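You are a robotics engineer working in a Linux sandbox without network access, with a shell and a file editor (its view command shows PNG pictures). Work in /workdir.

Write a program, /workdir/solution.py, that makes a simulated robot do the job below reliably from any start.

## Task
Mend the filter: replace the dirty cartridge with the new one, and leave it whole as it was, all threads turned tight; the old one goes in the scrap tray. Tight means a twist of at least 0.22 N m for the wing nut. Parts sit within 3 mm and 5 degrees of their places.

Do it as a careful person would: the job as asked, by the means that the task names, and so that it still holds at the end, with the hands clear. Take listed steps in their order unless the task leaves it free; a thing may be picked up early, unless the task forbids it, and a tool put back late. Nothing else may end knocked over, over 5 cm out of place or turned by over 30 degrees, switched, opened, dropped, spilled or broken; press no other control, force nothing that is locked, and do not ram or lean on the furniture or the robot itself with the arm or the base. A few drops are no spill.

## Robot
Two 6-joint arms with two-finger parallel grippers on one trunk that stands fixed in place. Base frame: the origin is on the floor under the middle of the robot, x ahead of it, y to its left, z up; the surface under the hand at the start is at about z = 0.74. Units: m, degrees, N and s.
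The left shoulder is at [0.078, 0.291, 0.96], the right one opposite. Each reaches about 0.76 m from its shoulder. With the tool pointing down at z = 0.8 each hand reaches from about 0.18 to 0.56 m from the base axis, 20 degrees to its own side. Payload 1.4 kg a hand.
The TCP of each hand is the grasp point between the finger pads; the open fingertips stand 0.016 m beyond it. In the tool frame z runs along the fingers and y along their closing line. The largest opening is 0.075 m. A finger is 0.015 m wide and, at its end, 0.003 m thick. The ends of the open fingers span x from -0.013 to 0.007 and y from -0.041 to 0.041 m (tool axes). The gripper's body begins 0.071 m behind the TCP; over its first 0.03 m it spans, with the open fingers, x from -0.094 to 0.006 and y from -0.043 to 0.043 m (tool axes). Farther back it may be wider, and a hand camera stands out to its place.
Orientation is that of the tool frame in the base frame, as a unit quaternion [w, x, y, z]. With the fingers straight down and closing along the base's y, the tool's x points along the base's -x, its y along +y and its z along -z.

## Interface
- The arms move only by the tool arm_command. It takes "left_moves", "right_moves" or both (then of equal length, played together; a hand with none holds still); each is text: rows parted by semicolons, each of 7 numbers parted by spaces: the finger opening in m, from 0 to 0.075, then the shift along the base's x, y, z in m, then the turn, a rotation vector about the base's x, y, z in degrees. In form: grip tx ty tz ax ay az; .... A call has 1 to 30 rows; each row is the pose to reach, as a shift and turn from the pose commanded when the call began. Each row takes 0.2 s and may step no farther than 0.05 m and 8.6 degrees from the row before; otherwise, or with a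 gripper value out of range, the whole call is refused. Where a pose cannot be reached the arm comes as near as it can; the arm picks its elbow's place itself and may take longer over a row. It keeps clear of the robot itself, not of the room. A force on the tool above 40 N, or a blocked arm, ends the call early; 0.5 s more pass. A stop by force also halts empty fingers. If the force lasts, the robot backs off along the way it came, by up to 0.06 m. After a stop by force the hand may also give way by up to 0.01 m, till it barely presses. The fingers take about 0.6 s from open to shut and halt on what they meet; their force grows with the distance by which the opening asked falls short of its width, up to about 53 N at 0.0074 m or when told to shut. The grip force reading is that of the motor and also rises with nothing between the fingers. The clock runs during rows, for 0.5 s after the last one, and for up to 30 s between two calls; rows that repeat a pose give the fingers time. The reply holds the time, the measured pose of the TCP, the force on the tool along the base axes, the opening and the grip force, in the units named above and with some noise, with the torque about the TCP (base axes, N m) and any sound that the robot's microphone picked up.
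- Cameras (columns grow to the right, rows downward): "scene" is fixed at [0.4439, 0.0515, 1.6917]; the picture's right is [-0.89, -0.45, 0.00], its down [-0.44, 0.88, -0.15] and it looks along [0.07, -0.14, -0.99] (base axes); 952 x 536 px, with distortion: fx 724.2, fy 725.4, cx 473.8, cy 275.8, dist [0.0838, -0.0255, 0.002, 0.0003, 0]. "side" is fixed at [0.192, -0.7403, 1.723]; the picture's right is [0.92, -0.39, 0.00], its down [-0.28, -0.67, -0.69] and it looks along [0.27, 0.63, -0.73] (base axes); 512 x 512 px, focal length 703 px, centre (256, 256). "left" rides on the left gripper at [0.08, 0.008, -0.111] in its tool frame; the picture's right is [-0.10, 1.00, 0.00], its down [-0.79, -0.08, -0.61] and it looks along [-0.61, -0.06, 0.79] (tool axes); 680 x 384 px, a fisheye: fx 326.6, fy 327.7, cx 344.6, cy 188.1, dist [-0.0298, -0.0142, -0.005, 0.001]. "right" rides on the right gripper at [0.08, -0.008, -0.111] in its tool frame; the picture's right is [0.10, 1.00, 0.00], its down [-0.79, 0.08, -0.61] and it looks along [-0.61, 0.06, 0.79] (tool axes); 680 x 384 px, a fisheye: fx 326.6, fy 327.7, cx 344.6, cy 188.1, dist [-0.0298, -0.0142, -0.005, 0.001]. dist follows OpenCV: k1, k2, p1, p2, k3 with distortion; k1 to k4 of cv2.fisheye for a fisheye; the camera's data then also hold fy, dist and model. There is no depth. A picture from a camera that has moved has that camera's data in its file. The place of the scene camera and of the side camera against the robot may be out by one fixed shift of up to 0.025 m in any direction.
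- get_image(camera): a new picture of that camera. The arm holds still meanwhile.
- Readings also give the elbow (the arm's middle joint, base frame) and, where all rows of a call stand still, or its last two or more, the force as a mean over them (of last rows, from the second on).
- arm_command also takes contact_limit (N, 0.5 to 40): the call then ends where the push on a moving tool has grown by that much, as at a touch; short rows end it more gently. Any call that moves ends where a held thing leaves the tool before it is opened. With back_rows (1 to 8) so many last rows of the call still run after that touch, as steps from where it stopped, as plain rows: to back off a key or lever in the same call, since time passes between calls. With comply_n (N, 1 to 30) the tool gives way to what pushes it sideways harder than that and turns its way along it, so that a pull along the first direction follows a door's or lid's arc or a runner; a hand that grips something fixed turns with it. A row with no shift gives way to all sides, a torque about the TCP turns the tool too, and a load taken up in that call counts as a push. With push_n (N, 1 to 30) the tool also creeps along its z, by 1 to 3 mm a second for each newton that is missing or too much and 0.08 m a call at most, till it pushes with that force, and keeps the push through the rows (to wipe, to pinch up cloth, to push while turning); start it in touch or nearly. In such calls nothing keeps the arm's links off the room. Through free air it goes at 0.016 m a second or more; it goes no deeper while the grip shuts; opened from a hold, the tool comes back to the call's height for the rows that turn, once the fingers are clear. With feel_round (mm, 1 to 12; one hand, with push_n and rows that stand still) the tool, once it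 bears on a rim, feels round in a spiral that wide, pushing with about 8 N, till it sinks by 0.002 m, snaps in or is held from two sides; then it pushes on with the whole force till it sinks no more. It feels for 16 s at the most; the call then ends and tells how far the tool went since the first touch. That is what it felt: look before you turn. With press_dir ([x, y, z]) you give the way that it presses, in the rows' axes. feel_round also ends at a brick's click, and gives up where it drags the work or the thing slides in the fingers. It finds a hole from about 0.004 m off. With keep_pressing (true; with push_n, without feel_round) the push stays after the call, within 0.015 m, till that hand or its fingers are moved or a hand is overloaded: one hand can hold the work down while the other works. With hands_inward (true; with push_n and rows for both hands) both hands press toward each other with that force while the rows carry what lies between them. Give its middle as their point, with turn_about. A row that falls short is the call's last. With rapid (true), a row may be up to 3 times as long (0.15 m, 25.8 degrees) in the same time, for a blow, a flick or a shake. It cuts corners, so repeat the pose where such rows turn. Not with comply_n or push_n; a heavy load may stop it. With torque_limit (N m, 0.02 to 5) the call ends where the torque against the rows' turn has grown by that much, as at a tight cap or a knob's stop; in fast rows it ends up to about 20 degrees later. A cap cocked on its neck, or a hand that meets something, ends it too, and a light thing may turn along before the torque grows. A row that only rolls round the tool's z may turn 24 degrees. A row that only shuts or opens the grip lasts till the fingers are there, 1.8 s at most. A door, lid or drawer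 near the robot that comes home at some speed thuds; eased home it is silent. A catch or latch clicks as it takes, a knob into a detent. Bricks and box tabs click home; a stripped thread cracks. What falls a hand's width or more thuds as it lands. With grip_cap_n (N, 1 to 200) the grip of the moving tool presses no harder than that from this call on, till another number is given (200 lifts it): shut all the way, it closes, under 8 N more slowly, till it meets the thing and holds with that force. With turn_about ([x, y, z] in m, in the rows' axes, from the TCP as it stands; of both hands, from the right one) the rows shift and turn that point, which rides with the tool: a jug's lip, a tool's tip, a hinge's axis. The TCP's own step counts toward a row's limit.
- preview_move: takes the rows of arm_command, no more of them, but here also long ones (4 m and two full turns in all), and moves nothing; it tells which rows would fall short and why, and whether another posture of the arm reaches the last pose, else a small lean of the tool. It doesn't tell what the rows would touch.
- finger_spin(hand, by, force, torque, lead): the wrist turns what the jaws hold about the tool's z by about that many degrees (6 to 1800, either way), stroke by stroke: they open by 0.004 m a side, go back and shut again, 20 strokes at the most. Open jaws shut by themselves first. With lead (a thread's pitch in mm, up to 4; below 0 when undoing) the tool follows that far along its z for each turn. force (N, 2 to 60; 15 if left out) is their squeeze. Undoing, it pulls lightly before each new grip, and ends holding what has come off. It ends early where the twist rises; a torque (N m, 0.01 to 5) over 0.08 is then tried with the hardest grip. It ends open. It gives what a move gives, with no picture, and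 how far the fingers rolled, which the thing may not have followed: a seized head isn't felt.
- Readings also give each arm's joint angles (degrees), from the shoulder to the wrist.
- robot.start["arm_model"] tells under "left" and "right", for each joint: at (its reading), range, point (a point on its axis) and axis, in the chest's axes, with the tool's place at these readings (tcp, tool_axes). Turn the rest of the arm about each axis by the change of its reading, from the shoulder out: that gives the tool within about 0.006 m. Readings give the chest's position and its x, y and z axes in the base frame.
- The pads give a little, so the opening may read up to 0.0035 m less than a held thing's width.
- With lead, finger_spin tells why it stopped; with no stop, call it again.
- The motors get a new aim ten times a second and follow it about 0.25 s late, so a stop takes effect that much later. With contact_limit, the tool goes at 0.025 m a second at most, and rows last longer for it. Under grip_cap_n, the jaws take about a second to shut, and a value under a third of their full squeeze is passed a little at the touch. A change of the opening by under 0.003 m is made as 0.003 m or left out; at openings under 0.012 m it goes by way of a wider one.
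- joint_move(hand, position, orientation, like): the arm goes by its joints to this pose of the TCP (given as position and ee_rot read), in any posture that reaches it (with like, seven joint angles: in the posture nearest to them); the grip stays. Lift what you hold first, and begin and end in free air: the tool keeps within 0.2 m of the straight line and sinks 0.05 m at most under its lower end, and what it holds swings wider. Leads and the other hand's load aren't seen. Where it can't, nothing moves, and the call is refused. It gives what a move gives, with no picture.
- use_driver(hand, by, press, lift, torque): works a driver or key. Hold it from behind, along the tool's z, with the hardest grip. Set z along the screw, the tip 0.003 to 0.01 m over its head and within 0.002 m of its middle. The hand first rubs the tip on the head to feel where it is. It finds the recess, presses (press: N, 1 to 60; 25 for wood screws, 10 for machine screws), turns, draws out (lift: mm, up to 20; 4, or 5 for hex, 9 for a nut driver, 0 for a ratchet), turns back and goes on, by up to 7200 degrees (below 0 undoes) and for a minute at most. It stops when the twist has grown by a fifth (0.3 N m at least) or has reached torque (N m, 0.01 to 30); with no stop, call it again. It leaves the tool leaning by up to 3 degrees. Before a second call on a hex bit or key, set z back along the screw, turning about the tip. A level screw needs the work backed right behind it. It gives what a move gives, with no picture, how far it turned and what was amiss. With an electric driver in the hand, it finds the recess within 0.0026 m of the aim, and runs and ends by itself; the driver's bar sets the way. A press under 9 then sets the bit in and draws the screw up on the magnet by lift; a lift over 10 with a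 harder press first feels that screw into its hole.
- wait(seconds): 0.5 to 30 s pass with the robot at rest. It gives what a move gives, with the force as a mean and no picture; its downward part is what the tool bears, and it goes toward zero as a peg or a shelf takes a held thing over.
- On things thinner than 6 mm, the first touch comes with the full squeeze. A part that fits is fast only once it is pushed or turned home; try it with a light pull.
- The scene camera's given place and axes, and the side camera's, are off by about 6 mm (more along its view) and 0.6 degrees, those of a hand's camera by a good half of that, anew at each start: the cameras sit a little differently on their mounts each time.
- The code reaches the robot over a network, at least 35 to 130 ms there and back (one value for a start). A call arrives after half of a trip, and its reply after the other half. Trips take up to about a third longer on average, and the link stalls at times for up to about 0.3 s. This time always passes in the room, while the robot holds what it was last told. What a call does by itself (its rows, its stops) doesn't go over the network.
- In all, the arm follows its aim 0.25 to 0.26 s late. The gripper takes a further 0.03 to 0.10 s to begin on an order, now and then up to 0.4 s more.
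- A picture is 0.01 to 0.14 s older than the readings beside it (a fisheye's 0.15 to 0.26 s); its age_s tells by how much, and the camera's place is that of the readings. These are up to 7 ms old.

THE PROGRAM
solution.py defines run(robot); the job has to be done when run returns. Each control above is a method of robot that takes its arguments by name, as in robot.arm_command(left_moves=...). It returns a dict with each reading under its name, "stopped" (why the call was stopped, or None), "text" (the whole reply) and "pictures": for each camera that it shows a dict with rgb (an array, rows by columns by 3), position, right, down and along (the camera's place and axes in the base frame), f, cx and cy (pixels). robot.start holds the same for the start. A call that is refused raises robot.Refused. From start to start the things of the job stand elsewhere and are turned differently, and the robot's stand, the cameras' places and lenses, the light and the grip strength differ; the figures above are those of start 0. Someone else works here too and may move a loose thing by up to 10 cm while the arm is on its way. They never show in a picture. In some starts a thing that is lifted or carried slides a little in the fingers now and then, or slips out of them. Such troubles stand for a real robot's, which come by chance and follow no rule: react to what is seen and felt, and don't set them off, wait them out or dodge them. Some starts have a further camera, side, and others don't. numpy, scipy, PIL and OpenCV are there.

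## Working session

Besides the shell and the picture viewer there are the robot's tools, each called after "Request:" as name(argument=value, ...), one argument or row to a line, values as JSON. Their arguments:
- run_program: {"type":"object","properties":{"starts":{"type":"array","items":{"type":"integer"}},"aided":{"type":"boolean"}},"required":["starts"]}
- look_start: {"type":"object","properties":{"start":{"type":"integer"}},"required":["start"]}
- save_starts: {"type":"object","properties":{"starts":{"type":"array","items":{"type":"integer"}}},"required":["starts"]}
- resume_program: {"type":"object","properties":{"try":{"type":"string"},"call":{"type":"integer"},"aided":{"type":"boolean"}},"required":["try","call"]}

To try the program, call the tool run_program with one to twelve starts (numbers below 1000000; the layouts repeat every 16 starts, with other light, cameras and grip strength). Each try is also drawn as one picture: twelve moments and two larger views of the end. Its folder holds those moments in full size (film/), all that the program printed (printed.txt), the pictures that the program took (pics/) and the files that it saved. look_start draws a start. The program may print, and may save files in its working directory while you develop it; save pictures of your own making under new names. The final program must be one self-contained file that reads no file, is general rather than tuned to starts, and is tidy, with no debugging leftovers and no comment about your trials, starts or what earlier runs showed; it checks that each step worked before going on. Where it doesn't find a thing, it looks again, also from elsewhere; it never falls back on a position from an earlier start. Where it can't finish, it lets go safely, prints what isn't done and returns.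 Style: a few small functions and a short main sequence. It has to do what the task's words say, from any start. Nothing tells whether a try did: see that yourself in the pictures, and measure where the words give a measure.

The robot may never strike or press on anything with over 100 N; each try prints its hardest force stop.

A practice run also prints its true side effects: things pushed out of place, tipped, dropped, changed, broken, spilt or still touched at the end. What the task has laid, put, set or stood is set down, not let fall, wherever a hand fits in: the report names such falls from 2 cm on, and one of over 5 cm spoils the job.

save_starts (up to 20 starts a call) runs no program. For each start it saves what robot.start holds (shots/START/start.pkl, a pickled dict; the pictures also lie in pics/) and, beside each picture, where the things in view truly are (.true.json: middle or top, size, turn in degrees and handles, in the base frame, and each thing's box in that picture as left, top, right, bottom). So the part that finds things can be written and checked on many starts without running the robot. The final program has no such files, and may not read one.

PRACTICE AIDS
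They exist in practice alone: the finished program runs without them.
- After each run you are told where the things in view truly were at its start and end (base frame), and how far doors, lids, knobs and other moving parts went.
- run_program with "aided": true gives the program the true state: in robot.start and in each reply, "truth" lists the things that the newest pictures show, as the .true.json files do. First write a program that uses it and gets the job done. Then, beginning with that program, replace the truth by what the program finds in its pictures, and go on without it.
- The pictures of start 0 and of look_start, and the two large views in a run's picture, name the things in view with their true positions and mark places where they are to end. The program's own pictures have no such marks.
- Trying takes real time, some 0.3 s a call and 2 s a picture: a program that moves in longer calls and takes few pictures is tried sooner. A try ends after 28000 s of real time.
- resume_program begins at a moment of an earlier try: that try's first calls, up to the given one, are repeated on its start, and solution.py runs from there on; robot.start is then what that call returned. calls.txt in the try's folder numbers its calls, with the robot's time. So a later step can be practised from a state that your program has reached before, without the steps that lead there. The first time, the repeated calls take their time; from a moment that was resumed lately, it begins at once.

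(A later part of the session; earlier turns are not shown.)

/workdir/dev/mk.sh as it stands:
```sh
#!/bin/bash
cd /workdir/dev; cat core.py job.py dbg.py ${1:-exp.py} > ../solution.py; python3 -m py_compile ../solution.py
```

```bash
cd /workdir/dev; sed -n 1,370p job.py
```

```text
# ---------------------------------------------------------------- parts

STUD_TIP = 0.126
CLEAR, LOW = 0.142, 0.058
FRONT, BACK = -0.24, 0.125
STAND_FACE, STAND_TOP = 0.163, 0.135
SLACK = 0.017
SWING = 70


class Part:
    """A part, and where it was last seen. Sizes are given in mm.

    size: its width between the fingers, its thickness and its height
    holds: how far above its foot it is gripped, standing and lying
    levels: the height of its foot when it is fitted, and where the stud begins to guide it
    least: the share of its outline that a picture has to show
    tips: the angles by which it may be tipped when it rests; without 180, both its ends are alike
    ends: the length between its end faces, and how far off its axis the TCP stays to hold those
    """

    def __init__(self, name, solids, size, holds, levels, least, pitch=28, tips=(0, 90, 180), ends=()):
        self.name, self.solids, self.least, self.pitch, self.tips = name, solids, least, pitch, tips
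        self.width, self.thickness, self.height = MM * np.array(size)
        self.hold, self.waist, self.seat, self.entry, *self.ends = MM * np.array(holds + levels + ends)
        self.corners, self.colour = np.vstack([corners for corners, _, _ in solids]), solids[0][1]
        self.winged, self.reversible = self.thickness < self.width, 180 not in tips
        self.at, self.in_hand, self.tried = upright((0, 0, self.seat)), None, []
        self.placed, self.astray = False, False
        self.table, self.home = None, None

    def middle(self, at=None):
        return apply(self.at if at is None else at, (0, 0, self.height / 2))

    def resting(self, place, yaw, tip=0):
        """Its pose with its middle over a place, and its lowest point at that place's height."""
        at = upright(place, yaw) @ tipped(self.height / 2, tip)
        return raised(at, place[2] - apply(at, self.corners)[:, 2].min())


def standing(at):
    return at[2, 2] > 0.85


def lying(at):
    return abs(at[2, 2]) <= 0.85


def on_stud(at):
    return np.linalg.norm(at[:2, 3]) < 0.012 and at[2, 3] > 0.02 and standing(at)


def on_plate(place):
    return abs(place[0]) < 0.06 and abs(place[1]) < 0.095


class Table:
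    """The parts, each with the place near which it is kept, the tray, and the clutter that an overview has shown."""

    def __init__(self, homes):
        self.parts, self.clutter, self.tray = list(homes), None, None
        for part, home in homes.items():
            part.table, part.home = self, np.array([*home, 0])


def room(hand, part, points):
    """How far each point keeps from all but this part."""
    table, (x, y, z) = part.table, points.T
    posts = [(0, 0, 0.012, STUD_TIP), (0, 0, 0.045, 0.03), (0, 0.05, 0.012, 0.034), (0, -0.05, 0.012, 0.034)]
    posts += [(*other.middle()[:2], other.width * (0.75 if lying(other.at) else 0.5),
               other.middle()[2] + other.height / 2) for other in table.parts if other is not part]
    if part.in_hand is None and on_stud(part.at):
        posts = [post for post in posts if np.hypot(*post[:2]) > 0.06]
    blocks = [(np.hypot(x - u, y - v) - radius, top) for u, v, radius, top in posts]
    base = inv(hand.frame(hand.error))
    face = min(STAND_FACE, apply(base @ part.at, part.corners)[:, 0].min())
    blocks += [(np.maximum(abs(x) - 0.05, abs(y) - 0.085), 0.01),
               (table.clutter.query(points[:, :2])[0], 0.018),
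               (apply(base, points)[:, 0] - face, STAND_TOP),
               (BACK + 0.3 * z - x, 0.27)]
    if table.tray is not None:
        u, v, _ = abs(apply(inv(table.tray), points)).T
        blocks.append((abs(np.maximum(u - 0.058, v - 0.073)) - 0.004, 0.032))
    return np.min([np.maximum(distance, z - top) for distance, top in blocks], axis=0)


def bare_places(hand, part):
    """Places where the part can stand free, the nearest to its home first."""
    grid = itertools.product(np.arange(FRONT + part.width / 2, BACK, 0.03), np.arange(-0.35, 0.35, 0.03), [0])
    places = np.array([part.home] + sorted(grid, key=lambda place: np.linalg.norm(place - part.home)))
    return places[room(hand, part, places) > part.width / 2 + 0.03]


# ---------------------------------------------------------------- moving about

def hover(part, at, tool):
    """The tool pose drawn back along the fingers till they are clear of the stud and of the part at this pose."""
    top = max(apply(at, part.corners)[:, 2].max(), STUD_TIP * on_stud(at))
    return raised(tool, (top + 0.032 - tool[2, 3]) / tool[2, 2], tool[:3, 2])


def cramped(hand, part, at, width, tool):
    """How short of room the open hand is on its way in to the part: 0 to 3, or endless where it doesn't fit."""
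    if tool[2, 2] > -0.5:
        return np.inf
    points = np.vstack([apply(m, gripper(min(width + SLACK, OPEN))) for m in (tool, hover(part, at, tool))])
    least = room(hand, part, points).min() if points[:, 2].min() > -0.003 else -1
    return sum(least < bound for bound in (0.008, 0.003, 0)) if least > -0.005 else np.inf


def in_reach(hand, part, at, tool):
    lift = CLEAR + 0.01 - at[2, 3] if on_stud(at) else 0.04
    return all(map(hand.reaches, (tool, raised(tool, lift), hover(part, at, tool))))


def choose(hand, part, groups, useful=lambda at: True):
    """A width and a tool pose to pick the part up or set it down, from groups of poses with their width.

    Poses with room for the hand come first, in their groups' order; those that were tried in vain come later.
    """
    options = []
    for i, (width, tools) in enumerate(groups):
        for tool in tools:
            at = part.at if part.in_hand is None else tool @ part.in_hand
            again = sum(np.linalg.norm(gap(tool, other) * [25, 25, 25, 1, 1, 1]) < 0.4 for other in part.tried)
            if (rank := cramped(hand, part, at, width, tool) + 2 * again) < np.inf:
                options.append(((max(rank, 1), i, rank), at, width, tool))
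    for _, at, width, tool in sorted(options, key=lambda option: option[0]):
        if in_reach(hand, part, at, tool) and useful(at):
            part.tried.append(tool)
            return width, tool
    raise Trouble(f"the {hand.side} hand has no room for the {part.name}")


def carried(hand, part, start, end):
    """Stops that take the held part from over one tool pose to over another, high only where they have to."""
    shape = np.vstack([gripper(hand.span), part.middle(part.in_hand), apply(part.in_hand, part.corners)])
    way = [shifted(start, t * gap(start, end)) for t in np.linspace(0, 1, 30)]
    hang = max(-(shape @ m[2, :3]).min() for m in way)
    low, high = ([raised(m, z + hang - m[2, 3]) for m in way] for z in (LOW, CLEAR))
    blocked = [i for i, m in enumerate(low) if room(hand, part, apply(m, shape)).min() < 0.02]
    if not blocked:
        return [low[0], low[-1]]
    i, j = blocked[0] - 1, blocked[-1] + 1
    return (([low[0], low[i], high[i]] if i >= 0 else [high[0]])
            + ([high[j], low[j], low[-1]] if j < len(way) else [high[-1]]))


def travel(hand, target, part=None):
    """Go clear of everything to the target; a wide turn leads through the middle of the wrist's range."""
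    ends, way = [hand.where(), target], gap(hand.where(), target)
    if np.linalg.norm(way[3:]) > 1.8:
        halfway = target[:3, 3] - way[:3] / 2
        ends.insert(1, upright(halfway, hand.heading(halfway)) @ grasp(0, 25))
    if np.linalg.norm(way[:2]) < 0.02 and np.linalg.norm(way[3:5]) < 0.5:
        stops = []
    elif part:
        stops = [stop for pair in zip(ends, ends[1:]) for stop in carried(hand, part, *pair)]
    else:
        stops = [raised(m, max(CLEAR + 0.02 - m[2, 3], 0)) for m in ends]
    hand.follow(stops + [target])


def park(hand):
    side = 1 if hand.side == "left" else -1
    travel(hand, hand.frame(hand.error) @ upright((0.32, side * 0.37, TABLE_Z), side * 10) @ grasp(0.27, 10))


def stand_off(hand, place, height=0.19, turn=0.0, least=15):
    """Go to where the hand's camera has a clear view of a place."""
    def tool(pitch):
        x, _, z = (grasp(height, pitch) @ hand.seat)[:3, 3]
        back = x + (z - place[2]) * np.tan(np.radians(pitch + 22))
        return upright(below, hand.heading(below) + turn) @ pose((-back, 0, 0)) @ grasp(height, pitch)

    below = min(place[0], BACK - 0.06), place[1], 0
    pitches = [pitch for pitch in range(least, 47, 3) if hand.reaches(tool(pitch))]
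    if not pitches:
        raise Trouble(f"the {hand.side} hand gets no view of {np.round(place, 2)}")
    travel(hand, tool(pitches[0]))


def tour(hand, place, height=0.19):
    """Stand off from a place on several sides, then from every stretch of the table."""
    grid = itertools.product((-0.27, -0.13, 0.02), (-0.4, -0.2, 0, 0.2, 0.4), [0])
    grid = sorted(grid, key=lambda stretch: np.linalg.norm(stretch - place))
    turns = (0, 55, -55)
    for place, turn in [(place, turn) for turn in turns] + [(p, turn) for turn in turns for p in grid]:
        with contextlib.suppress(Trouble):
            stand_off(hand, place, height, turn)
            yield np.array(place)


# ---------------------------------------------------------------- finding

def find_plate(view):
    """The filter's frame: the nearest blue patch of its plate's size within reach."""
    plates = [upright((*middle, TABLE_Z), yaw)
              for middle, long, short, yaw in view.patches("blue", TABLE_Z + 0.005, (0.45, 0), 0.5)
              if abs(long - 0.17) < 0.015 and abs(short - 0.103) < 0.012 and np.linalg.norm(middle) < 0.68]
    return min(plates, key=lambda plate: plate[0, 3], default=None)


def spot_tray(view):
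    """The pose of the scrap tray's floor, if the whole tray is in the picture."""
    for middle, long, short, yaw in view.patches("orange", 0.02, (-0.1, 0), 0.45):
        if 0.135 < long < 0.21 and 0.105 < short < 0.17 and middle[0] < BACK + 0.025:
            return upright((*middle, 0.004), yaw)


def leeway(at):
    """How far a part may truly be from this guess at its pose."""
    if on_stud(at) and at[2, 2] > 0.995:
        return spread((0.001, 2), (0.003, 1), (0.02, 2), (0.3, 1))
    if on_plate(at[:2, 3]) or 0.1 < abs(at[2, 2]) < 0.995:
        return spread((0.005, 3), (0.15, 2), (0.3, 1))
    if lying(at):
        return spread((0.002, 1), (0.008, 2), (0.3, 1), (0.06, 1), (0.15, 1))
    return spread((0.008, 2), (0.0005, 1), (0.005, 2), (0.3, 1))


def guesses(view, part, near, half):
    """Lists of poses that the part may have near a place: on the stud, straight or askew, and on each patch of its colour.

    Bare steel is easily mistaken, so it is sought the way it last stood, unless it has gone astray.
    """
    steel, eye = part.colour == "steel", view.pose[:3, 3]
    yaws, tips = range(0, 180, 20) if part.winged else [0], part.tips
    if steel and not part.astray:
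        tips = [] if on_stud(part.at) else [90 if lying(part.at) else 0 if standing(part.at) else 180]
    if len(tips) != 1 and np.abs(near[:2]).max() < half:
        yield [upright((0, 0, z), yaw) for z in np.arange(part.seat, part.entry + 0.004, 0.004) for yaw in yaws]
        if part.astray and not steel:
            yield [upright((0, 0, part.entry + dz), yaw) @ tipped(0, tip)
                   for dz in (-0.006, 0, 0.006) for yaw in range(0, 360, 30) for tip in (8, 16, 24)]
    shifts = [(*d, 0) for d in itertools.product(np.array([-1, 0, 1]) * part.thickness / 6, repeat=2)]
    for middle, long, short, _ in view.patches(part.colour, part.height / 2, near, half):
        sized = 0.6 * part.width < long < 1.5 * part.width + 2 * part.height and short < 2 * part.width
        known = steel and not on_plate(middle) and part.table.clutter.query(middle)[0] < 0.008
        ray = (np.array([*middle, part.height / 2]) - eye) / (part.height / 2 - eye[2])
        for tip in tips if sized and not known and middle[0] < BACK + 0.045 else ():
            rise = part.middle(part.resting((0, 0, 0), 0, tip))
            yield [part.resting(eye + ray * (ground + rise[2] - eye[2]) - rise + shift, yaw, tip)
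                   for ground in ((0.006, 0.022) if on_plate(middle) else (0,)) for shift in shifts
                   for yaw in (range(0, 180 if part.reversible else 360, 20) if tip % 180 else yaws)]


def propped(view, part, at):
    """The pose near this one, and its share, of a part that may lean on something."""
    poses = [at @ upright((0, 0, 0), yaw) @ tipped(part.height / 2, 14) @ upright((0, 0, 0), -yaw)
             for yaw in range(0, 360, 60)]
    found, share = match(view, part.solids, poses, lambda _: spread((0.008, 3), (0.25, 3)))
    return found, share * (-0.004 < apply(found, part.corners)[:, 2].min() < 0.024)


def spot(view, part, near, half):
    """The part's likeliest pose in this picture, near a place, and how sure that is: over 1 is sure enough."""
    found, share = match(view, part.solids, [part.at], leeway)
    if share < part.least + 0.1:
        rivals = [match(view, part.solids, poses, leeway) for poses in guesses(view, part, near, half)]
        if part.astray and part.colour != "steel":
            best = sorted(rivals, key=lambda result: result[1])[-2:]
            rivals += [(at, share - 0.08) for at, share in (propped(view, part, at) for at, _ in best)]
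        found, share = max([(found, share + 0.08)] + rivals, key=lambda result: result[1])
    return found, share / part.least


def locate(hand, part):
    """Look round till the part is seen; what may be the part gets a closer look."""
    for i, place in enumerate(tour(hand, part.middle())):
        part.astray |= i > 2
        found, sure = spot(hand.look(), part, place, 0.16)
        if 0.65 < sure <= 1:
            middle = part.middle(found)
            with contextlib.suppress(Trouble):
                stand_off(hand, middle, 0.165)
                found, sure = spot(hand.look(), part, middle, 0.08)
        if sure > 1:
            part.at, part.astray = found, False
            return
    raise Trouble(f"the {part.name} is not to be seen")


def find_spare(hand, part):
    """Find a part that stood on the table from the start, and no longer count it as clutter."""
    locate(hand, part)
    points = part.table.clutter.data
    part.table.clutter = KDTree(points[np.linalg.norm(points - part.middle()[:2], axis=1) > 0.055])


def find_tray(hand, table):
    for _ in tour(hand, np.zeros(3) if table.tray is None else table.tray[:3, 3], 0.24):
        if (tray := spot_tray(hand.look())) is not None:
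            table.tray = tray
            return tray
    raise Trouble("the scrap tray is not to be seen")


def overviews(robot, hands):
    """Pictures of the table with both arms out of the way: from the fixed cameras, then from the hands."""
    for hand in hands:
        park(hand)
    for camera in ("scene", "scene", "side"):
        if camera in robot.start["pictures"]:
            yield View(robot.get_image(camera=camera)["pictures"][camera])
    for hand in hands:
        for place in ((0.5, 0.1, 0), (0.5, -0.1, 0)):
            stand_off(hand, apply(hand.frame(hand.error), place) * [1, 1, 0], 0.27)
            yield View(robot.get_image(camera=hand.side)["pictures"][hand.side])
        park(hand)


def survey(robot, hands, table):
    """Find the filter, and note what else is on the table."""
    for view in overviews(robot, hands):
        if (site := find_plate(view)) is not None:
            break
    else:
        raise Trouble("the filter is not to be seen")
    for hand in hands:
        hand.site = site
    view.pose = inv(site) @ view.pose
    busy, points = view.from_above("busy", 0, (-0.1, 0), 0.45)
    busy &= apply(site, points)[..., 0] > STAND_FACE + 0.04
    table.clutter = KDTree(points[ndimage.binary_opening(busy, iterations=2), :2])
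    table.tray = spot_tray(view)


def calibrate(hand, landmarks):
    """Learn the hand's errors from several views of the filter."""
    park(hand.other)
    least = 15 if hand.side == "left" else 27
    views = [(0.21, 0, 0), (0.17, 0, 9), (0.18, -35, 3), (0.18, 35, 3), (0.16, 0, 9)]
    for attempt in range(3):
        for i, (height, turn, more) in enumerate(views):
            stand_off(hand, (0, 0, 0.03), height + 0.015 * attempt, turn, least + more)
            view = hand.look(landmarks, first=i == 0)
        if view.support > 0.3:
            return
        hand.forget()
    raise Trouble(f"the {hand.side} hand's camera does not make out the filter")


# ---------------------------------------------------------------- handling

def holding(hand):
    return abs(hand.reading("opening") - hand.span) < 0.004


def held(hand, part):
    return hand.where() @ part.in_hand


def check_hold(hand, part):
    """See how the part lies in the fingers now."""
    if not holding(hand):
        raise Trouble(f"the {part.name} is not in the fingers")
    view, tool, solids = hand.look(), hand.where(), placed(part.in_hand, part.solids)
    slid = [raised(tool, dz) @ pose((dx, 0, 0), (0, tilt, 0))
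            for dz in np.arange(-0.012, 0.004, 0.003) for dx in (-0.002, 0, 0.002) for tilt in (-0.2, 0, 0.2)]
    firm, loose = (np.diag(np.square([0.0012, 0.0007, 0.002, 0.02, tilt, 0.03])) for tilt in (0.03, 0.08))
    found, share = match(view, solids, [tool], lambda _: firm)
    other, better = match(view, solids, slid, lambda _: loose)
    if better > max(1.2 * share, 0.9 * part.least):
        found, share = other, better
    if share > 0.7 * part.least:
        part.in_hand = inv(tool) @ found @ part.in_hand
```

```bash
cd /workdir/dev; sed -n 371,720p job.py
```

```text
def upright_grips(hand, part):
    """Groups of tool poses that hold a part which stands on its foot, or aslant one which stands on its head."""
    foot = part.at if standing(part.at) else part.at @ tipped(part.height / 2, 180)
    yaws = hand.heading(foot[:3, 3]) + np.array([0, 30, -30, 60, -60, 90, -90])
    if part.winged:
        yaws = sorted(yaw_of(foot) + np.array([0, 180]), key=lambda yaw: -np.cos(np.radians(yaw - yaws[0])))
    holds = ([grasp(part.hold, part.pitch + more) for more in (0, 8, 16)] if standing(part.at)
             else [grasp(part.waist, 50, 0.012)], [grasp(part.hold, pitch) for pitch in (12, -5, -22)])
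    return [(part.width, [foot @ upright((0, 0, 0), yaw - yaw_of(foot)) @ hold for yaw in yaws for hold in group])
            for group in holds]


def lying_grips(part, at):
    """Groups of tool poses that hold a fallen part.

    First those aslant, which a quarter turn of the wrist rights; then plain ones; then by its ends and near its foot.
    """
    def group(width, height, depth, ways, rolls=(0, 0.25, -0.25)):
        return width, [upright(apply(at, (0, 0, height)), along + yaw) @ pose(turn=(roll, 0, 0)) @ grasp(0, pitch, depth)
                       for roll in rolls for yaw, pitch in ways]

    along = np.degrees(np.arctan2(at[1, 2], at[0, 2]))
    depth = np.clip(0.025 - 0.72 * part.thickness, 0.003, 0.0125)
    aslant = [(180, 50), (0, -40)] + [(0, 50), (180, -40)] * part.reversible
    plain = list(itertools.product((0, 180), (28, 12, 44, -5, -22, -38)))
    groups = [group(part.width, part.waist, depth, ways) for ways in (aslant, plain)]
    if part.ends:
        length, off = part.ends
        groups += [group(length, length / 2, off, [(yaw + 90, pitch) for yaw, pitch in plain], [0]),
                   group(part.width, part.waist / 2, depth, plain)]
    return groups


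def approach(hand, part):
    """Point the open fingers at the part, and return the tool pose that holds it, after a last look."""
    for _ in range(4):
        before, middle = part.at, part.middle()
        groups = lying_grips(part, before) if lying(before) else upright_grips(hand, part)
        hand.span, tool = choose(hand, part, groups)
        hand.set_grip(hand.span + SLACK)
        travel(hand, hover(part, before, tool))
        found, sure = spot(hand.look(), part, middle, 0.14)
        turn = gap(before, found)[3:] if part.winged else np.cross(before[:3, 2], found[:3, 2])
        still = np.linalg.norm(part.middle(found) - middle) < 0.007 and np.linalg.norm(turn) < 0.3
        if sure <= (0.75 if still else 1):
            break
        part.at = found
        if still and before[:3, 2] @ found[:3, 2] > 0:
            return pose(part.middle(), turn) @ pose(-middle) @ tool
        part.tried.pop()
    part.astray = part.colour != "steel"
    raise Trouble(f"the {part.name} is no longer where it was")


def grip(hand, part):
    tool = approach(hand, part)
    if hand.lower(tool, up=-tool[:3, 2]) > 0.005:
        raise Trouble(f"the fingers do not get down beside the {part.name}")
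    take(hand, part)
    hand.set_grip(0, grip_cap_n=40)
    if not holding(hand):
        raise Trouble(f"the fingers missed the {part.name}")


def take(hand, part):
    """Note the part's pose in the hand, with its y axis along the fingers' closing line if that runs across it."""
    tool = hand.where()
    if part.reversible and tool[:3, 2] @ part.at[:3, 2] > 0:
        part.at = part.at @ tipped(part.height / 2, 180)
    axis = part.at[:3, 2]
    x = np.cross(tool[:3, 1] if abs(tool[:3, 1] @ axis) < 0.7 else np.cross(axis, UP), axis)
    x /= np.linalg.norm(x)
    part.in_hand = inv(tool) @ pose(part.at[:3, 3], np.c_[x, np.cross(axis, x), axis])
    part.placed = False


def pick(hand, part):
    (unscrew if part.winged and on_stud(part.at) else grip)(hand, part)
    hand.lift(CLEAR - held(hand, part)[2, 3] if on_stud(part.at) else 0.016)
    check_hold(hand, part)


def let_go(hand, part):
    hand.send([hand.joints] * 2)
    part.at, part.in_hand, part.tried = held(hand, part), None, []
    hand.set_grip(hand.span + SLACK)
    hand.lift(part.height - part.hold + 0.02)


def rightable(hand, part, at):
    width, tools = lying_grips(part, at)[0]
    return any(cramped(hand, part, at, width, tool) == 0 and in_reach(hand, part, at, tool) for tool in tools)


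def set_down(hand, part, place=None):
    """Set the part down, upright if the grip allows it: at this place, or on the bare table where it can be righted."""
    places = bare_places(hand, part) if place is None else [place]
    groups = [(hand.span, [part.resting(site, hand.heading(site) + turn, tip) @ inv(part.in_hand)
                           for site in places for turn in (0, 45, -45, 90, -90, 135, -135, 180) for tip in tips])
              for tips in ([0], [-90, 90])]
    tool = choose(hand, part, groups, lambda at: standing(at) or place is not None or rightable(hand, part, at))[1]
    rest = tool @ part.in_hand
    travel(hand, raised(rest, 0.04) @ inv(part.in_hand), part)
    check_hold(hand, part)
    hand.lower(raised(rest, -0.006) @ inv(part.in_hand), 0.008)
    check_hold(hand, part)
    if gap(rest, held(hand, part))[2] > 0.01:
        raise Trouble(f"the {part.name} does not get down")
    let_go(hand, part)


def put_on_stud(hand, part):
    """Lower the part over the stud; where it catches, lift it a little, look and try beside."""
    yaw = hand.heading((0, 0)) + (50 if part.winged else 0)
    home = part.seat + (0.010 if part.winged else 0.003)

    def tool(z, miss=(0, 0)):
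        return upright((*miss, z), yaw) @ inv(part.in_hand)

    travel(hand, tool(CLEAR + 0.003), part)
    check_hold(hand, part)
    if part.entry < 0.1:
        hand.lower(tool(part.entry + 0.02))
        check_hold(hand, part)
    for miss in 0.0013 * np.array([(0, 0), (0, 0), (1, 0), (0, 1), (-1, 0), (0, -1)]):
        hand.lower(tool(part.seat - 0.005, miss), part.entry - part.seat + 0.006)
        check_hold(hand, part)
        level = held(hand, part)[2, 3]
        if level < max(home, min(part.entry - 0.02, part.seat + 0.009)):
            if part.winged:
                yaw -= 110
                hand.move(tool(level - 0.003), angle=8, torque_limit=0.15)
            return let_go(hand, part)
        hand.settle(tool(level + 0.01))
        check_hold(hand, part)
    raise Trouble(f"the {part.name} does not go onto the stud")


def release(hand, part):
    """Empty the hand: set down what it still holds, or note where that fell."""
    for _ in range(6):
        if part.in_hand is None:
            break
        with contextlib.suppress(Trouble, hand.robot.Refused):
            hand.set_grip(0)
            at = held(hand, part)
            if holding(hand):
                hand.lift(CLEAR - at[2, 3] if on_plate(at[:2, 3]) else 0.016)
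                set_down(hand, part)
            else:
                part.at, part.in_hand, part.astray = upright(at[:3, 3] * [1, 1, 0]), None, True
    if part.in_hand is not None:
        hand.lower(raised(hand.where(), -held(hand, part)[2, 3] - 0.03))
        let_go(hand, part)
    if hand.grip == 0:
        hand.set_grip(hand.span + SLACK)


# ---------------------------------------------------------------- the wing nut

def see_nut(hand, nut):
    """Find the nut's height and yaw on the stud."""
    view = hand.look(BASE + placed(pose((0, 0, 0.03)), COVER))
    poses = [upright((0, 0, nut.at[2, 3] + dz), yaw) for dz in (-0.002, 0, 0.002) for yaw in range(0, 180, 10)]
    found, share = match(view, NUT, poses, lambda _: spread((0.0005, 2), (0.003, 1), (0.01, 2), (0.2, 1)))
    if share < 0.2:
        raise Trouble("the wing nut is not to be seen on the stud")
    nut.at = upright((0, 0, found[2, 3]), yaw_of(found))


def stroke(hand, nut, way, lead=0, **options):
    """Grip the nut as far back as the wrist goes and turn it: way 1 undoes it, -1 does it up.

    The fingers take the wings' tips where those lie within the wrist's swing, and else the hub.
    Returns whether they hold the tips, and why the turn stopped early.
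    """
    heading = hand.heading((0, 0))

    def plan():
        slack = (way * (yaw_of(nut.at) - heading) + SWING) % 180
        return heading - way * (SWING - slack % 90 + (lead if slack < 90 else 0)), slack < 90

    def tool(yaw, tips):
        return upright(nut.at[:3, 3], yaw) @ grasp(0.0175 if tips else 0.020, nut.pitch)

    hand.set_grip(0.06)
    travel(hand, raised(tool(*plan()), 0.002))
    if plan()[1] or lead:
        see_nut(hand, nut)
    start, tips = plan()
    hand.settle(tool(start, tips))
    hand.set_grip(0, grip_cap_n=200 if lead else 40)
    if abs(hand.reading("opening") - (nut.width if tips else 0.017)) > 0.005:
        hand.set_grip(0.06)
        see_nut(hand, nut)
        return False, "missed"
    why = hand.move(tool(start + way * (30 if tips else 54) if lead else heading + way * SWING, tips), **options)
    turned = yaw_of(hand.where()) - start
    nut.at = upright(nut.at[:3, 3], yaw_of(nut.at) + (turned if tips else way * max(way * turned - 24, 0)))
    return tips, why


def unscrew(hand, nut):
    """Undo the nut till it is seen to follow a light pull."""
    hand.span = nut.width
    for i in range(60):
        tips, why = stroke(hand, nut, 1, lead=6 if i < 2 else 0, angle=8)
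        if tips and not why and nut.at[2, 3] > nut.seat + 0.006:
            aim, pulled = hand.aim, raised(hand.where(), 0.008)
            take(hand, nut)
            for _ in range(2):
                hand.steer(pulled)
            check_hold(hand, nut)
            if held(hand, nut)[2, 3] > nut.at[2, 3] + 0.003:
                return
            hand.send([aim] * 2)
            nut.in_hand = None
    raise Trouble("the wing nut does not come off")


def screw_down(hand, nut):
    """Run the nut down till it meets the cover, then turn it slowly till the twist has been reached twice."""
    def seated():
        return nut.at[2, 3] < nut.seat + 0.0015

    stops = 0
    for _ in range(80):
        if stops:
            stops += "torque" in stroke(hand, nut, -1, lead=6, angle=2, torque_limit=0.35)[1]
        else:
            stops += "torque" in stroke(hand, nut, -1, angle=4 if seated() else 8, torque_limit=0.15)[1] and seated()
        if stops == 3:
            hand.set_grip(0.06)
            see_nut(hand, nut)
            return seated()
    raise Trouble("the wing nut does not come tight")


# ---------------------------------------------------------------- the job

def persist(hand, part, attempt):
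    """Find the part and make the attempt, again and again till it tells that the work is done."""
    park(hand.other)
    part.tried = []
    for _ in range(10):
        locate(hand, part)
        try:
            if attempt():
                return
        except (Trouble, hand.robot.Refused) as trouble:
            print(f"Trying again: {trouble}.")
            release(hand, part)
    raise Trouble(f"the {part.name} did not get to its place")


def bring(hand, part, put, there):
    """Pick the part up and put it, till it is seen to be there; failing that, the other hand sets it out first."""
    def attempt():
        if there() and part.placed:
            return True
        pick(hand, part)
        put()
        part.placed = True

    def set_out():
        pick(hand.other, part)
        set_down(hand.other, part)
        return True

    part.placed = False
    try:
        persist(hand, part, attempt)
    except Trouble as trouble:
        print(f"Trying the other hand: {trouble}.")
        persist(hand.other, part, set_out)
        persist(hand, part, attempt)


def remove(hand, part):
    bring(hand, part, lambda: set_down(hand, part), lambda: standing(part.at) and not on_stud(part.at))


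def scrap(hand, part):
    def in_tray():
        x, y, z = abs(apply(inv(find_tray(hand, part.table)), part.middle()))
        return x < 0.045 and y < 0.06 and z < part.height / 2 + 0.012

    bring(hand, part, lambda: set_down(hand, part, part.table.tray[:3, 3]), in_tray)


def install(hand, part):
    def put():
        suited = standing(part.at) and hand.reaches(upright((0, 0, CLEAR), hand.heading((0, 0))) @ inv(part.in_hand))
        (put_on_stud if suited else set_down)(hand, part)

    top = part.seat + (0.010 if part.winged else 0.002)
    bring(hand, part, put, lambda: on_stud(part.at) and part.at[2, 3] < top)


def tighten(hand, nut):
    persist(hand, nut, lambda: (screw_down if on_stud(nut.at) else install)(hand, nut))


def plan(robot, left, right):
    nut = Part("wing nut", NUT, (38.8, 17, 20), (19, 17), (111, 126), least=0.3, pitch=22)
    cover = Part("cover", COVER, (64.4, 64.4, 81), (53, 45), (30, 66), least=0.46,
                 tips=(0, 90, 138, 180), ends=(67.2, 31))
    spring = Part("spring", SPRING, (23, 23, 18), (20, 12), (74, 126), least=0.4, pitch=22, ends=(18, 8))
    dirty = Part("dirty cartridge", DIRTY, (46, 46, 44), (30, 22), (30, 37), least=0.4, pitch=34,
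                 tips=(0, 90), ends=(44, 3))
    new = Part("new cartridge", CARTRIDGE, (46, 46, 44), (32, 22), (30, 37), least=0.27, tips=(0, 90), ends=(44, 3))
    table = Table({nut: (-0.115, 0.03), spring: (-0.105, -0.045), cover: (-0.19, -0.08),
                   new: (0, 0.18), dirty: (-0.1, -0.2)})
    new.at = upright(new.home)
    closed_filter = BASE + placed(cover.at, COVER)
    return [("find the filter", survey, robot, (left, right), table),
            ("sight the right hand", calibrate, right, closed_filter),
            ("sight the left hand", calibrate, left, closed_filter),
            ("find the new cartridge", find_spare, left, new),
            ("take off the wing nut", remove, left, nut),
            ("take off the cover", remove, left, cover),
            ("take off the spring", remove, left, spring),
            ("put the dirty cartridge in the scrap tray", scrap, right, dirty),
            ("fit the new cartridge", install, left, new),
            ("fit the spring", install, left, spring),
            ("fit the cover", install, left, cover),
            ("fit the wing nut", install, left, nut),
            ("tighten the wing nut", tighten, left, nut)]


def run(robot):
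    left, right = Hand(robot, "left"), Hand(robot, "right")
    left.other, right.other = right, left
    steps = plan(robot, left, right)
    for i, (_, step, *arguments) in enumerate(steps):
        try:
            step(*arguments)
        except (Trouble, robot.Refused) as trouble:
            print(f"Stopped: {trouble}. Not done: {'; '.join(task for task, *_ in steps[i:])}.")
            break
    for hand in (left, right):
        with contextlib.suppress(Trouble, robot.Refused):
            hand.set_grip(OPEN)
            park(hand)
```

```bash
cd /workdir/dev; cat dbg.py; ./mk.sh; wc ../solution.py
```

```text
# ---- development harness (not part of the final program)
import pickle, time, traceback, os, sys, builtins, zlib
np.set_printoptions(precision=1,suppress=True,linewidth=220)
DBG=dict(n=0,log=[],matches=[],resume=None,t0=time.time(),drops=[],short=[],part=None,way=0,go_on=False)
LOG=open('log.txt','w')
def print(*a,**k):
    builtins.print(*a,file=LOG,flush=True)
    if str(a[0]).startswith(('Trying','Stopped','DROP','Traceback')): DBG['short'].append(' '.join(map(str,a))[:70].replace('Trying again: ',''))
TRUE={'new cartridge':'new cartridge','spring':'filter spring','cover':'finned filter cover','wing nut':'wing nut','dirty cartridge':'dirty cartridge'}
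def overlay(view,solids,z=2):
    o=cv2.resize(np.clip(view.rgb*1.25,0,255).astype(np.uint8),None,fx=z,fy=z,interpolation=cv2.INTER_CUBIC)
    for c,col,sg in solids:
        if not in_sight(c,sg): continue
        _,uv,n=view.outline(c); d,ok=view.edges(col,sg,uv,n,2)
        for u,dd,k in zip(uv,d,ok):
            if abs(u).max()<2000: cv2.circle(o,tuple(np.round((u+.5)*z-.5).astype(int)),0,((0,255,0) if abs(dd)<0.8 else (255,255,0)) if k else (0,160,255),1)
    return o
def snap(view,solids=(),tag=''):
    cv2.imwrite(f"d{DBG['robot'].n:04d}_{tag}.jpg",overlay(view,placed(inv(view.pose),solids))[...,::-1],[1,85])
def keep(view,tag,**kw):
    pic=dict(view.picture); pic['rgb']=cv2.imencode('.png',pic['rgb'])[1]
    DBG['log'].append(dict(tag=tag,pic=pic,pose=view.pose.copy(),n=DBG['robot'].n,truth=dict(DBG['robot'].truth),seen=dict(DBG['robot'].seen),**kw))
_vi=View.__init__
def _vinit(self,picture):
    _vi(self,picture); self.picture=picture; DBG['view']=self
View.__init__=_vinit
class Proxy:
    def __init__(s,robot,n=0): s.r=robot; s.start=robot.start; s.Refused=robot.Refused; s.n=n; s.truth={}; s.seen={}; s.take(robot.start)
    def take(s,r):
        for t in r.get('truth',[]) or []: s.truth[t['name']]=t; s.seen[t['name']]=s.n
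    def __getattr__(s,name):
        def call(**kw):
            s.n+=1
            try: r=getattr(s.r,name)(**kw)
            except s.Refused as e: print('     #',s.n,name,'REFUSED',e); raise
            s.take(r)
            extra=[l for l in r['text'].split('\n') if not l.startswith(('left_','right_','left joints','right joints','chest','clock','taken','truth'))]
            if extra: print('     #',s.n,name,str(extra)[:170])
            return r
        return call
    def t(s,name):
        t=s.truth.get(TRUE.get(name,name))
        return t and ((np.array(t['centre'])-origin())*1000).round(0).tolist()+[t['yaw'],t['tilt']]
def origin():
    t=DBG['robot'].truth.get('scrap')
    DBG.setdefault('origin',np.array(t['top'])+[-0.05,0.23,-0.004] if t else None)
    return DBG['origin'] if DBG['origin'] is not None else np.array([0.5,0.05,0.74])
def tell(h): return f"open {h.reading('opening')*1000:.1f} F{h.reading('wrist_force')} Tz {h.reading('torque')[2]:.2f}"
def NOTE(tag,part,at,extra='',pic=True):
    robot=DBG['robot']; view=DBG['view']; t=robot.truth.get(TRUE[part.name]); err=''
    if t:
        err=f"true {robot.t(part.name)}" + ('' if robot.seen[TRUE[part.name]]>=robot.n-1 else '(old)')
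        if at is not None: err+=f" err {(apply(at,[0,0,part.height/2])+origin()-t['centre'])*1000}"
    where='None' if at is None else f"{at[:3,3]*1000} yaw {yaw_of(at):.0f} tilt {np.degrees(np.arccos(np.clip(at[2,2],-1,1))):.1f}"
    print(f'  [{robot.n}]',tag,part.name,where,'share',sorted(round(float(m[1]),2) for m in DBG['matches'])[::-1][:4],f'marks {getattr(view,"support",0):.2f}',err,extra)
    if pic:
        snap(view,BASE+(placed(at,part.solids) if at is not None else []),f'{tag}_{part.name.split()[0]}'); keep(view,tag,name=part.name,at=at,before=part.at.copy())
    DBG['matches']=[]
def wrap(name,after,before=None):
    f=globals()[name]
    def g(*a,**k):
        b=before and before(*a,**k)
        r=f(*a,**k); after(r,b,*a,**k); return r
    globals()[name]=g
wrap('match',lambda r,b,*a: DBG['matches'].append(r))
wrap('spot',lambda r,b,view,part,*a: NOTE('spot',part,r[0] if r[1]>0.65 else None,'' if r[1]>1 else 'UNSURE',pic=r[1]>0.65 or DBG['robot'].n%3==0))
wrap('check_hold',lambda r,b,hand,part: NOTE('hold',part,hand.where()@part.in_hand,f"moved {gap(b,part.in_hand)*[1000,1000,1000,57.3,57.3,57.3]} {tell(hand)}"),lambda hand,part: part.in_hand.copy())
_see=see_nut
def see_nut(hand,nut):
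    DBG['n']+=1
    try: _see(hand,nut)
    finally: NOTE('nut',nut,nut.at,pic=DBG['n']%8==1 or DBG['matches'][-1][1]<0.3)
wrap('stroke',lambda r,b,hand,nut,way,lead=0,**k: (lead or r[1]) and print('     stroke',way,'lead',lead,r[0],r[1][:60],tell(hand)))
wrap('spot_tray',lambda r,b,*a: (print(f"  [{DBG['robot'].n}] tray",None if r is None else (r[:3,3]*1000,round(yaw_of(r))),DBG['robot'].t('scrap tray')),snap(DBG['view'],[],'tray'),keep(DBG['view'],'tray',at=r)))
wrap('let_go',lambda r,b,hand,part: print(f"  [{DBG['robot'].n}] let go {part.name} at",part.at[:3,3]*1000,f"tilt {np.degrees(np.arccos(np.clip(part.at[2,2],-1,1))):.1f}"))
def _ch(r,b,hand,part,groups,*a,**k):
    w,m=r; print(f"  [{DBG['robot'].n}] chose",[(g,i) for g,(_,ps) in enumerate(groups) for i,p in enumerate(ps) if p is m],"at",m[:3,3]*1000,f"y-h {(yaw_of(m)-hand.heading(m[:3,3])+180)%360-180:.0f} pitch {np.degrees(np.arcsin(-m[2,0])):.0f} roll {np.degrees(np.arcsin(m[2,1])):.0f} w {w*1000:.0f} room {room(hand,part,apply(m,gripper(min(w+SLACK,OPEN)))).min()*1000:.0f}")
_follow=Hand.follow
def _dfollow(self,stops):
    e=[]
    for s in stops:
        _follow(self,[s]); e.append(gap(s,self.where())[:3]*1000)
    DBG.setdefault('res',[]).extend(e)
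    if self.grip==0 and len(stops)>1: print('     via',[(s[:3,3]*1000).round().astype(int).tolist() for s in stops],'dz',np.array(e)[:,2])
Hand.follow=_dfollow
wrap('choose',_ch)
def _cal(r,b,hand,l): print('  calibrated',np.degrees(hand.error[:6]),hand.error[6:9]*1000,np.degrees(hand.error[9:12]),hand.error[12:15]*1000,np.degrees(hand.error[15:]),round(DBG['view'].support,2)); snap(DBG['view'],l,'cal')
wrap('calibrate',_cal)
wrap('survey',lambda r,b,robot,hands,table,*a: keep(DBG['view'],'overview') or print('  site',hands[0].site[:3,3]*1000,round(yaw_of(hands[0].site),1),[(p.name,(bare_places(hands[0],p)[0,:2]*1000).round().tolist()) for p in table.parts]))
# practice drops: DBG['drops'] = [(part name, path length after the pick), ...]
def _picked(r,b,hand,part): DBG['part']=part; DBG['way']=0
wrap('take',_picked)
_send=Hand.send
def _dsend(self,path,**o):
    p=DBG['part']; d=next((d for d in DBG['drops'] if p is not None and d[0]==p.name and d[1]==DBG['step']),None)
    if d and p.in_hand is not None and self.grip==0:
        pts=[self.chain(q)[0][:3,3] for q in [self.aim]+list(path)]
        for k in range(len(path)):
            DBG['way']+=np.linalg.norm(pts[k+1]-pts[k])
            at=self.frame(self.error)@self.chain(path[k]+self.error[:6])[0]@p.in_hand
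            if d[2](DBG['way'],at) and k<26:
                DBG['drops'].remove(d); start=self.chain(self.aim)[0]; path=(list(path)+[path[-1]]*2)[:k+3]
                rows=[gap(start,self.chain(q)[0])*[1,1,1,*np.degrees([1,1,1])] for q in path]
                text=";".join(" ".join(f"{v:.5f}" for v in (0 if i<=k else min(self.span+0.008,OPEN),*row)) for i,row in enumerate(rows))
                self.note(self.robot.arm_command(**{f"{self.side}_moves":text})); self.aim=path[-1]
                print('DROP',p.name,(at[:3,3]*1000).round()); DBG['way']=0; self.grip=0
                _send(self,[self.aim]*3)
                return "the held thing left the tool"
    return _send(self,path,**o)
Hand.send=_dsend
_plan=plan; _run=run
def plan(robot,left,right):
    steps=_plan(robot,left,right)
    parts={a.name:a for s in steps for a in s if isinstance(a,Part)}; DBG['parts']=parts; DBG['hands']=left,right
    first=0; table=parts['cover'].table
    if DBG['resume']:
        first,robot.n,hs,ps,DBG['origin'],table.clutter,table.tray=pickle.load(open(DBG['resume'],'rb'))
        for h,d in zip((left,right),hs): h.__dict__.update(d)
        for k,d in ps.items():
            if isinstance(d,dict): parts[k].__dict__.update(d)
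            else: parts[k].at,parts[k].in_hand,parts[k].home=d
    def save(i,name):
        pickle.dump((i,robot.n,[{k:v for k,v in h.__dict__.items() if k not in('robot','other')} for h in (left,right)],{k:{a:v for a,v in p.__dict__.items() if a in ('at','in_hand')} for k,p in parts.items()},origin(),table.clutter,table.tray),open(name,'wb'))
    DBG['save']=save
    def staged(i,task,step):
        def go(*a):
            print(f"STEP {i} {task} call {robot.n} t {time.time()-DBG['t0']:.0f}"); DBG['step']=i
            save(i,f'ck{i}.pkl')
            try: return step(*a)
            except Trouble as t:
                if not DBG['go_on'] or i not in (4,5,6,7): raise
                print('Stopped (going on)',t)
        return go
    return [(task,staged(i,task,step),*a) for i,(task,step,*a) in enumerate(steps)][first:DBG.get('last')]
_locate=locate
def locate(hand,part):
    if DBG['short']: DBG['save'](DBG['step'],f"ckc{DBG['robot'].n}.pkl")
    return _locate(hand,part)
def run(robot):
    DBG["robot"]=Proxy(robot)
    if DBG['resume']: DBG['robot'].start=pickle.load(open(os.path.dirname(DBG['resume'])+'/start.pkl','rb'))
    pickle.dump(DBG['robot'].start,open('start.pkl','wb'))
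    DBG['rng']=np.random.default_rng(zlib.crc32(DBG['robot'].start['pictures']['scene']['rgb'].tobytes()))
    DBG.get('setup',lambda:0)()
    try: _run(DBG["robot"])
    except Exception: print(traceback.format_exc())
    finally: pickle.dump(DBG['log'],open('log.pkl','wb'))
    if DBG.get('res'): print('trail',np.percentile(DBG['res'],[0,5,50,95,100],axis=0).T.round(1).tolist())
    print('END',DBG['robot'].n,f"t {time.time()-DBG['t0']:.0f}")
    builtins.print(len(DBG['short']),'notes; last:',DBG['short'][-1:], 'END',DBG['robot'].n,f"t {time.time()-DBG['t0']:.0f}")
 1375  7913 66590 ../solution.py
```

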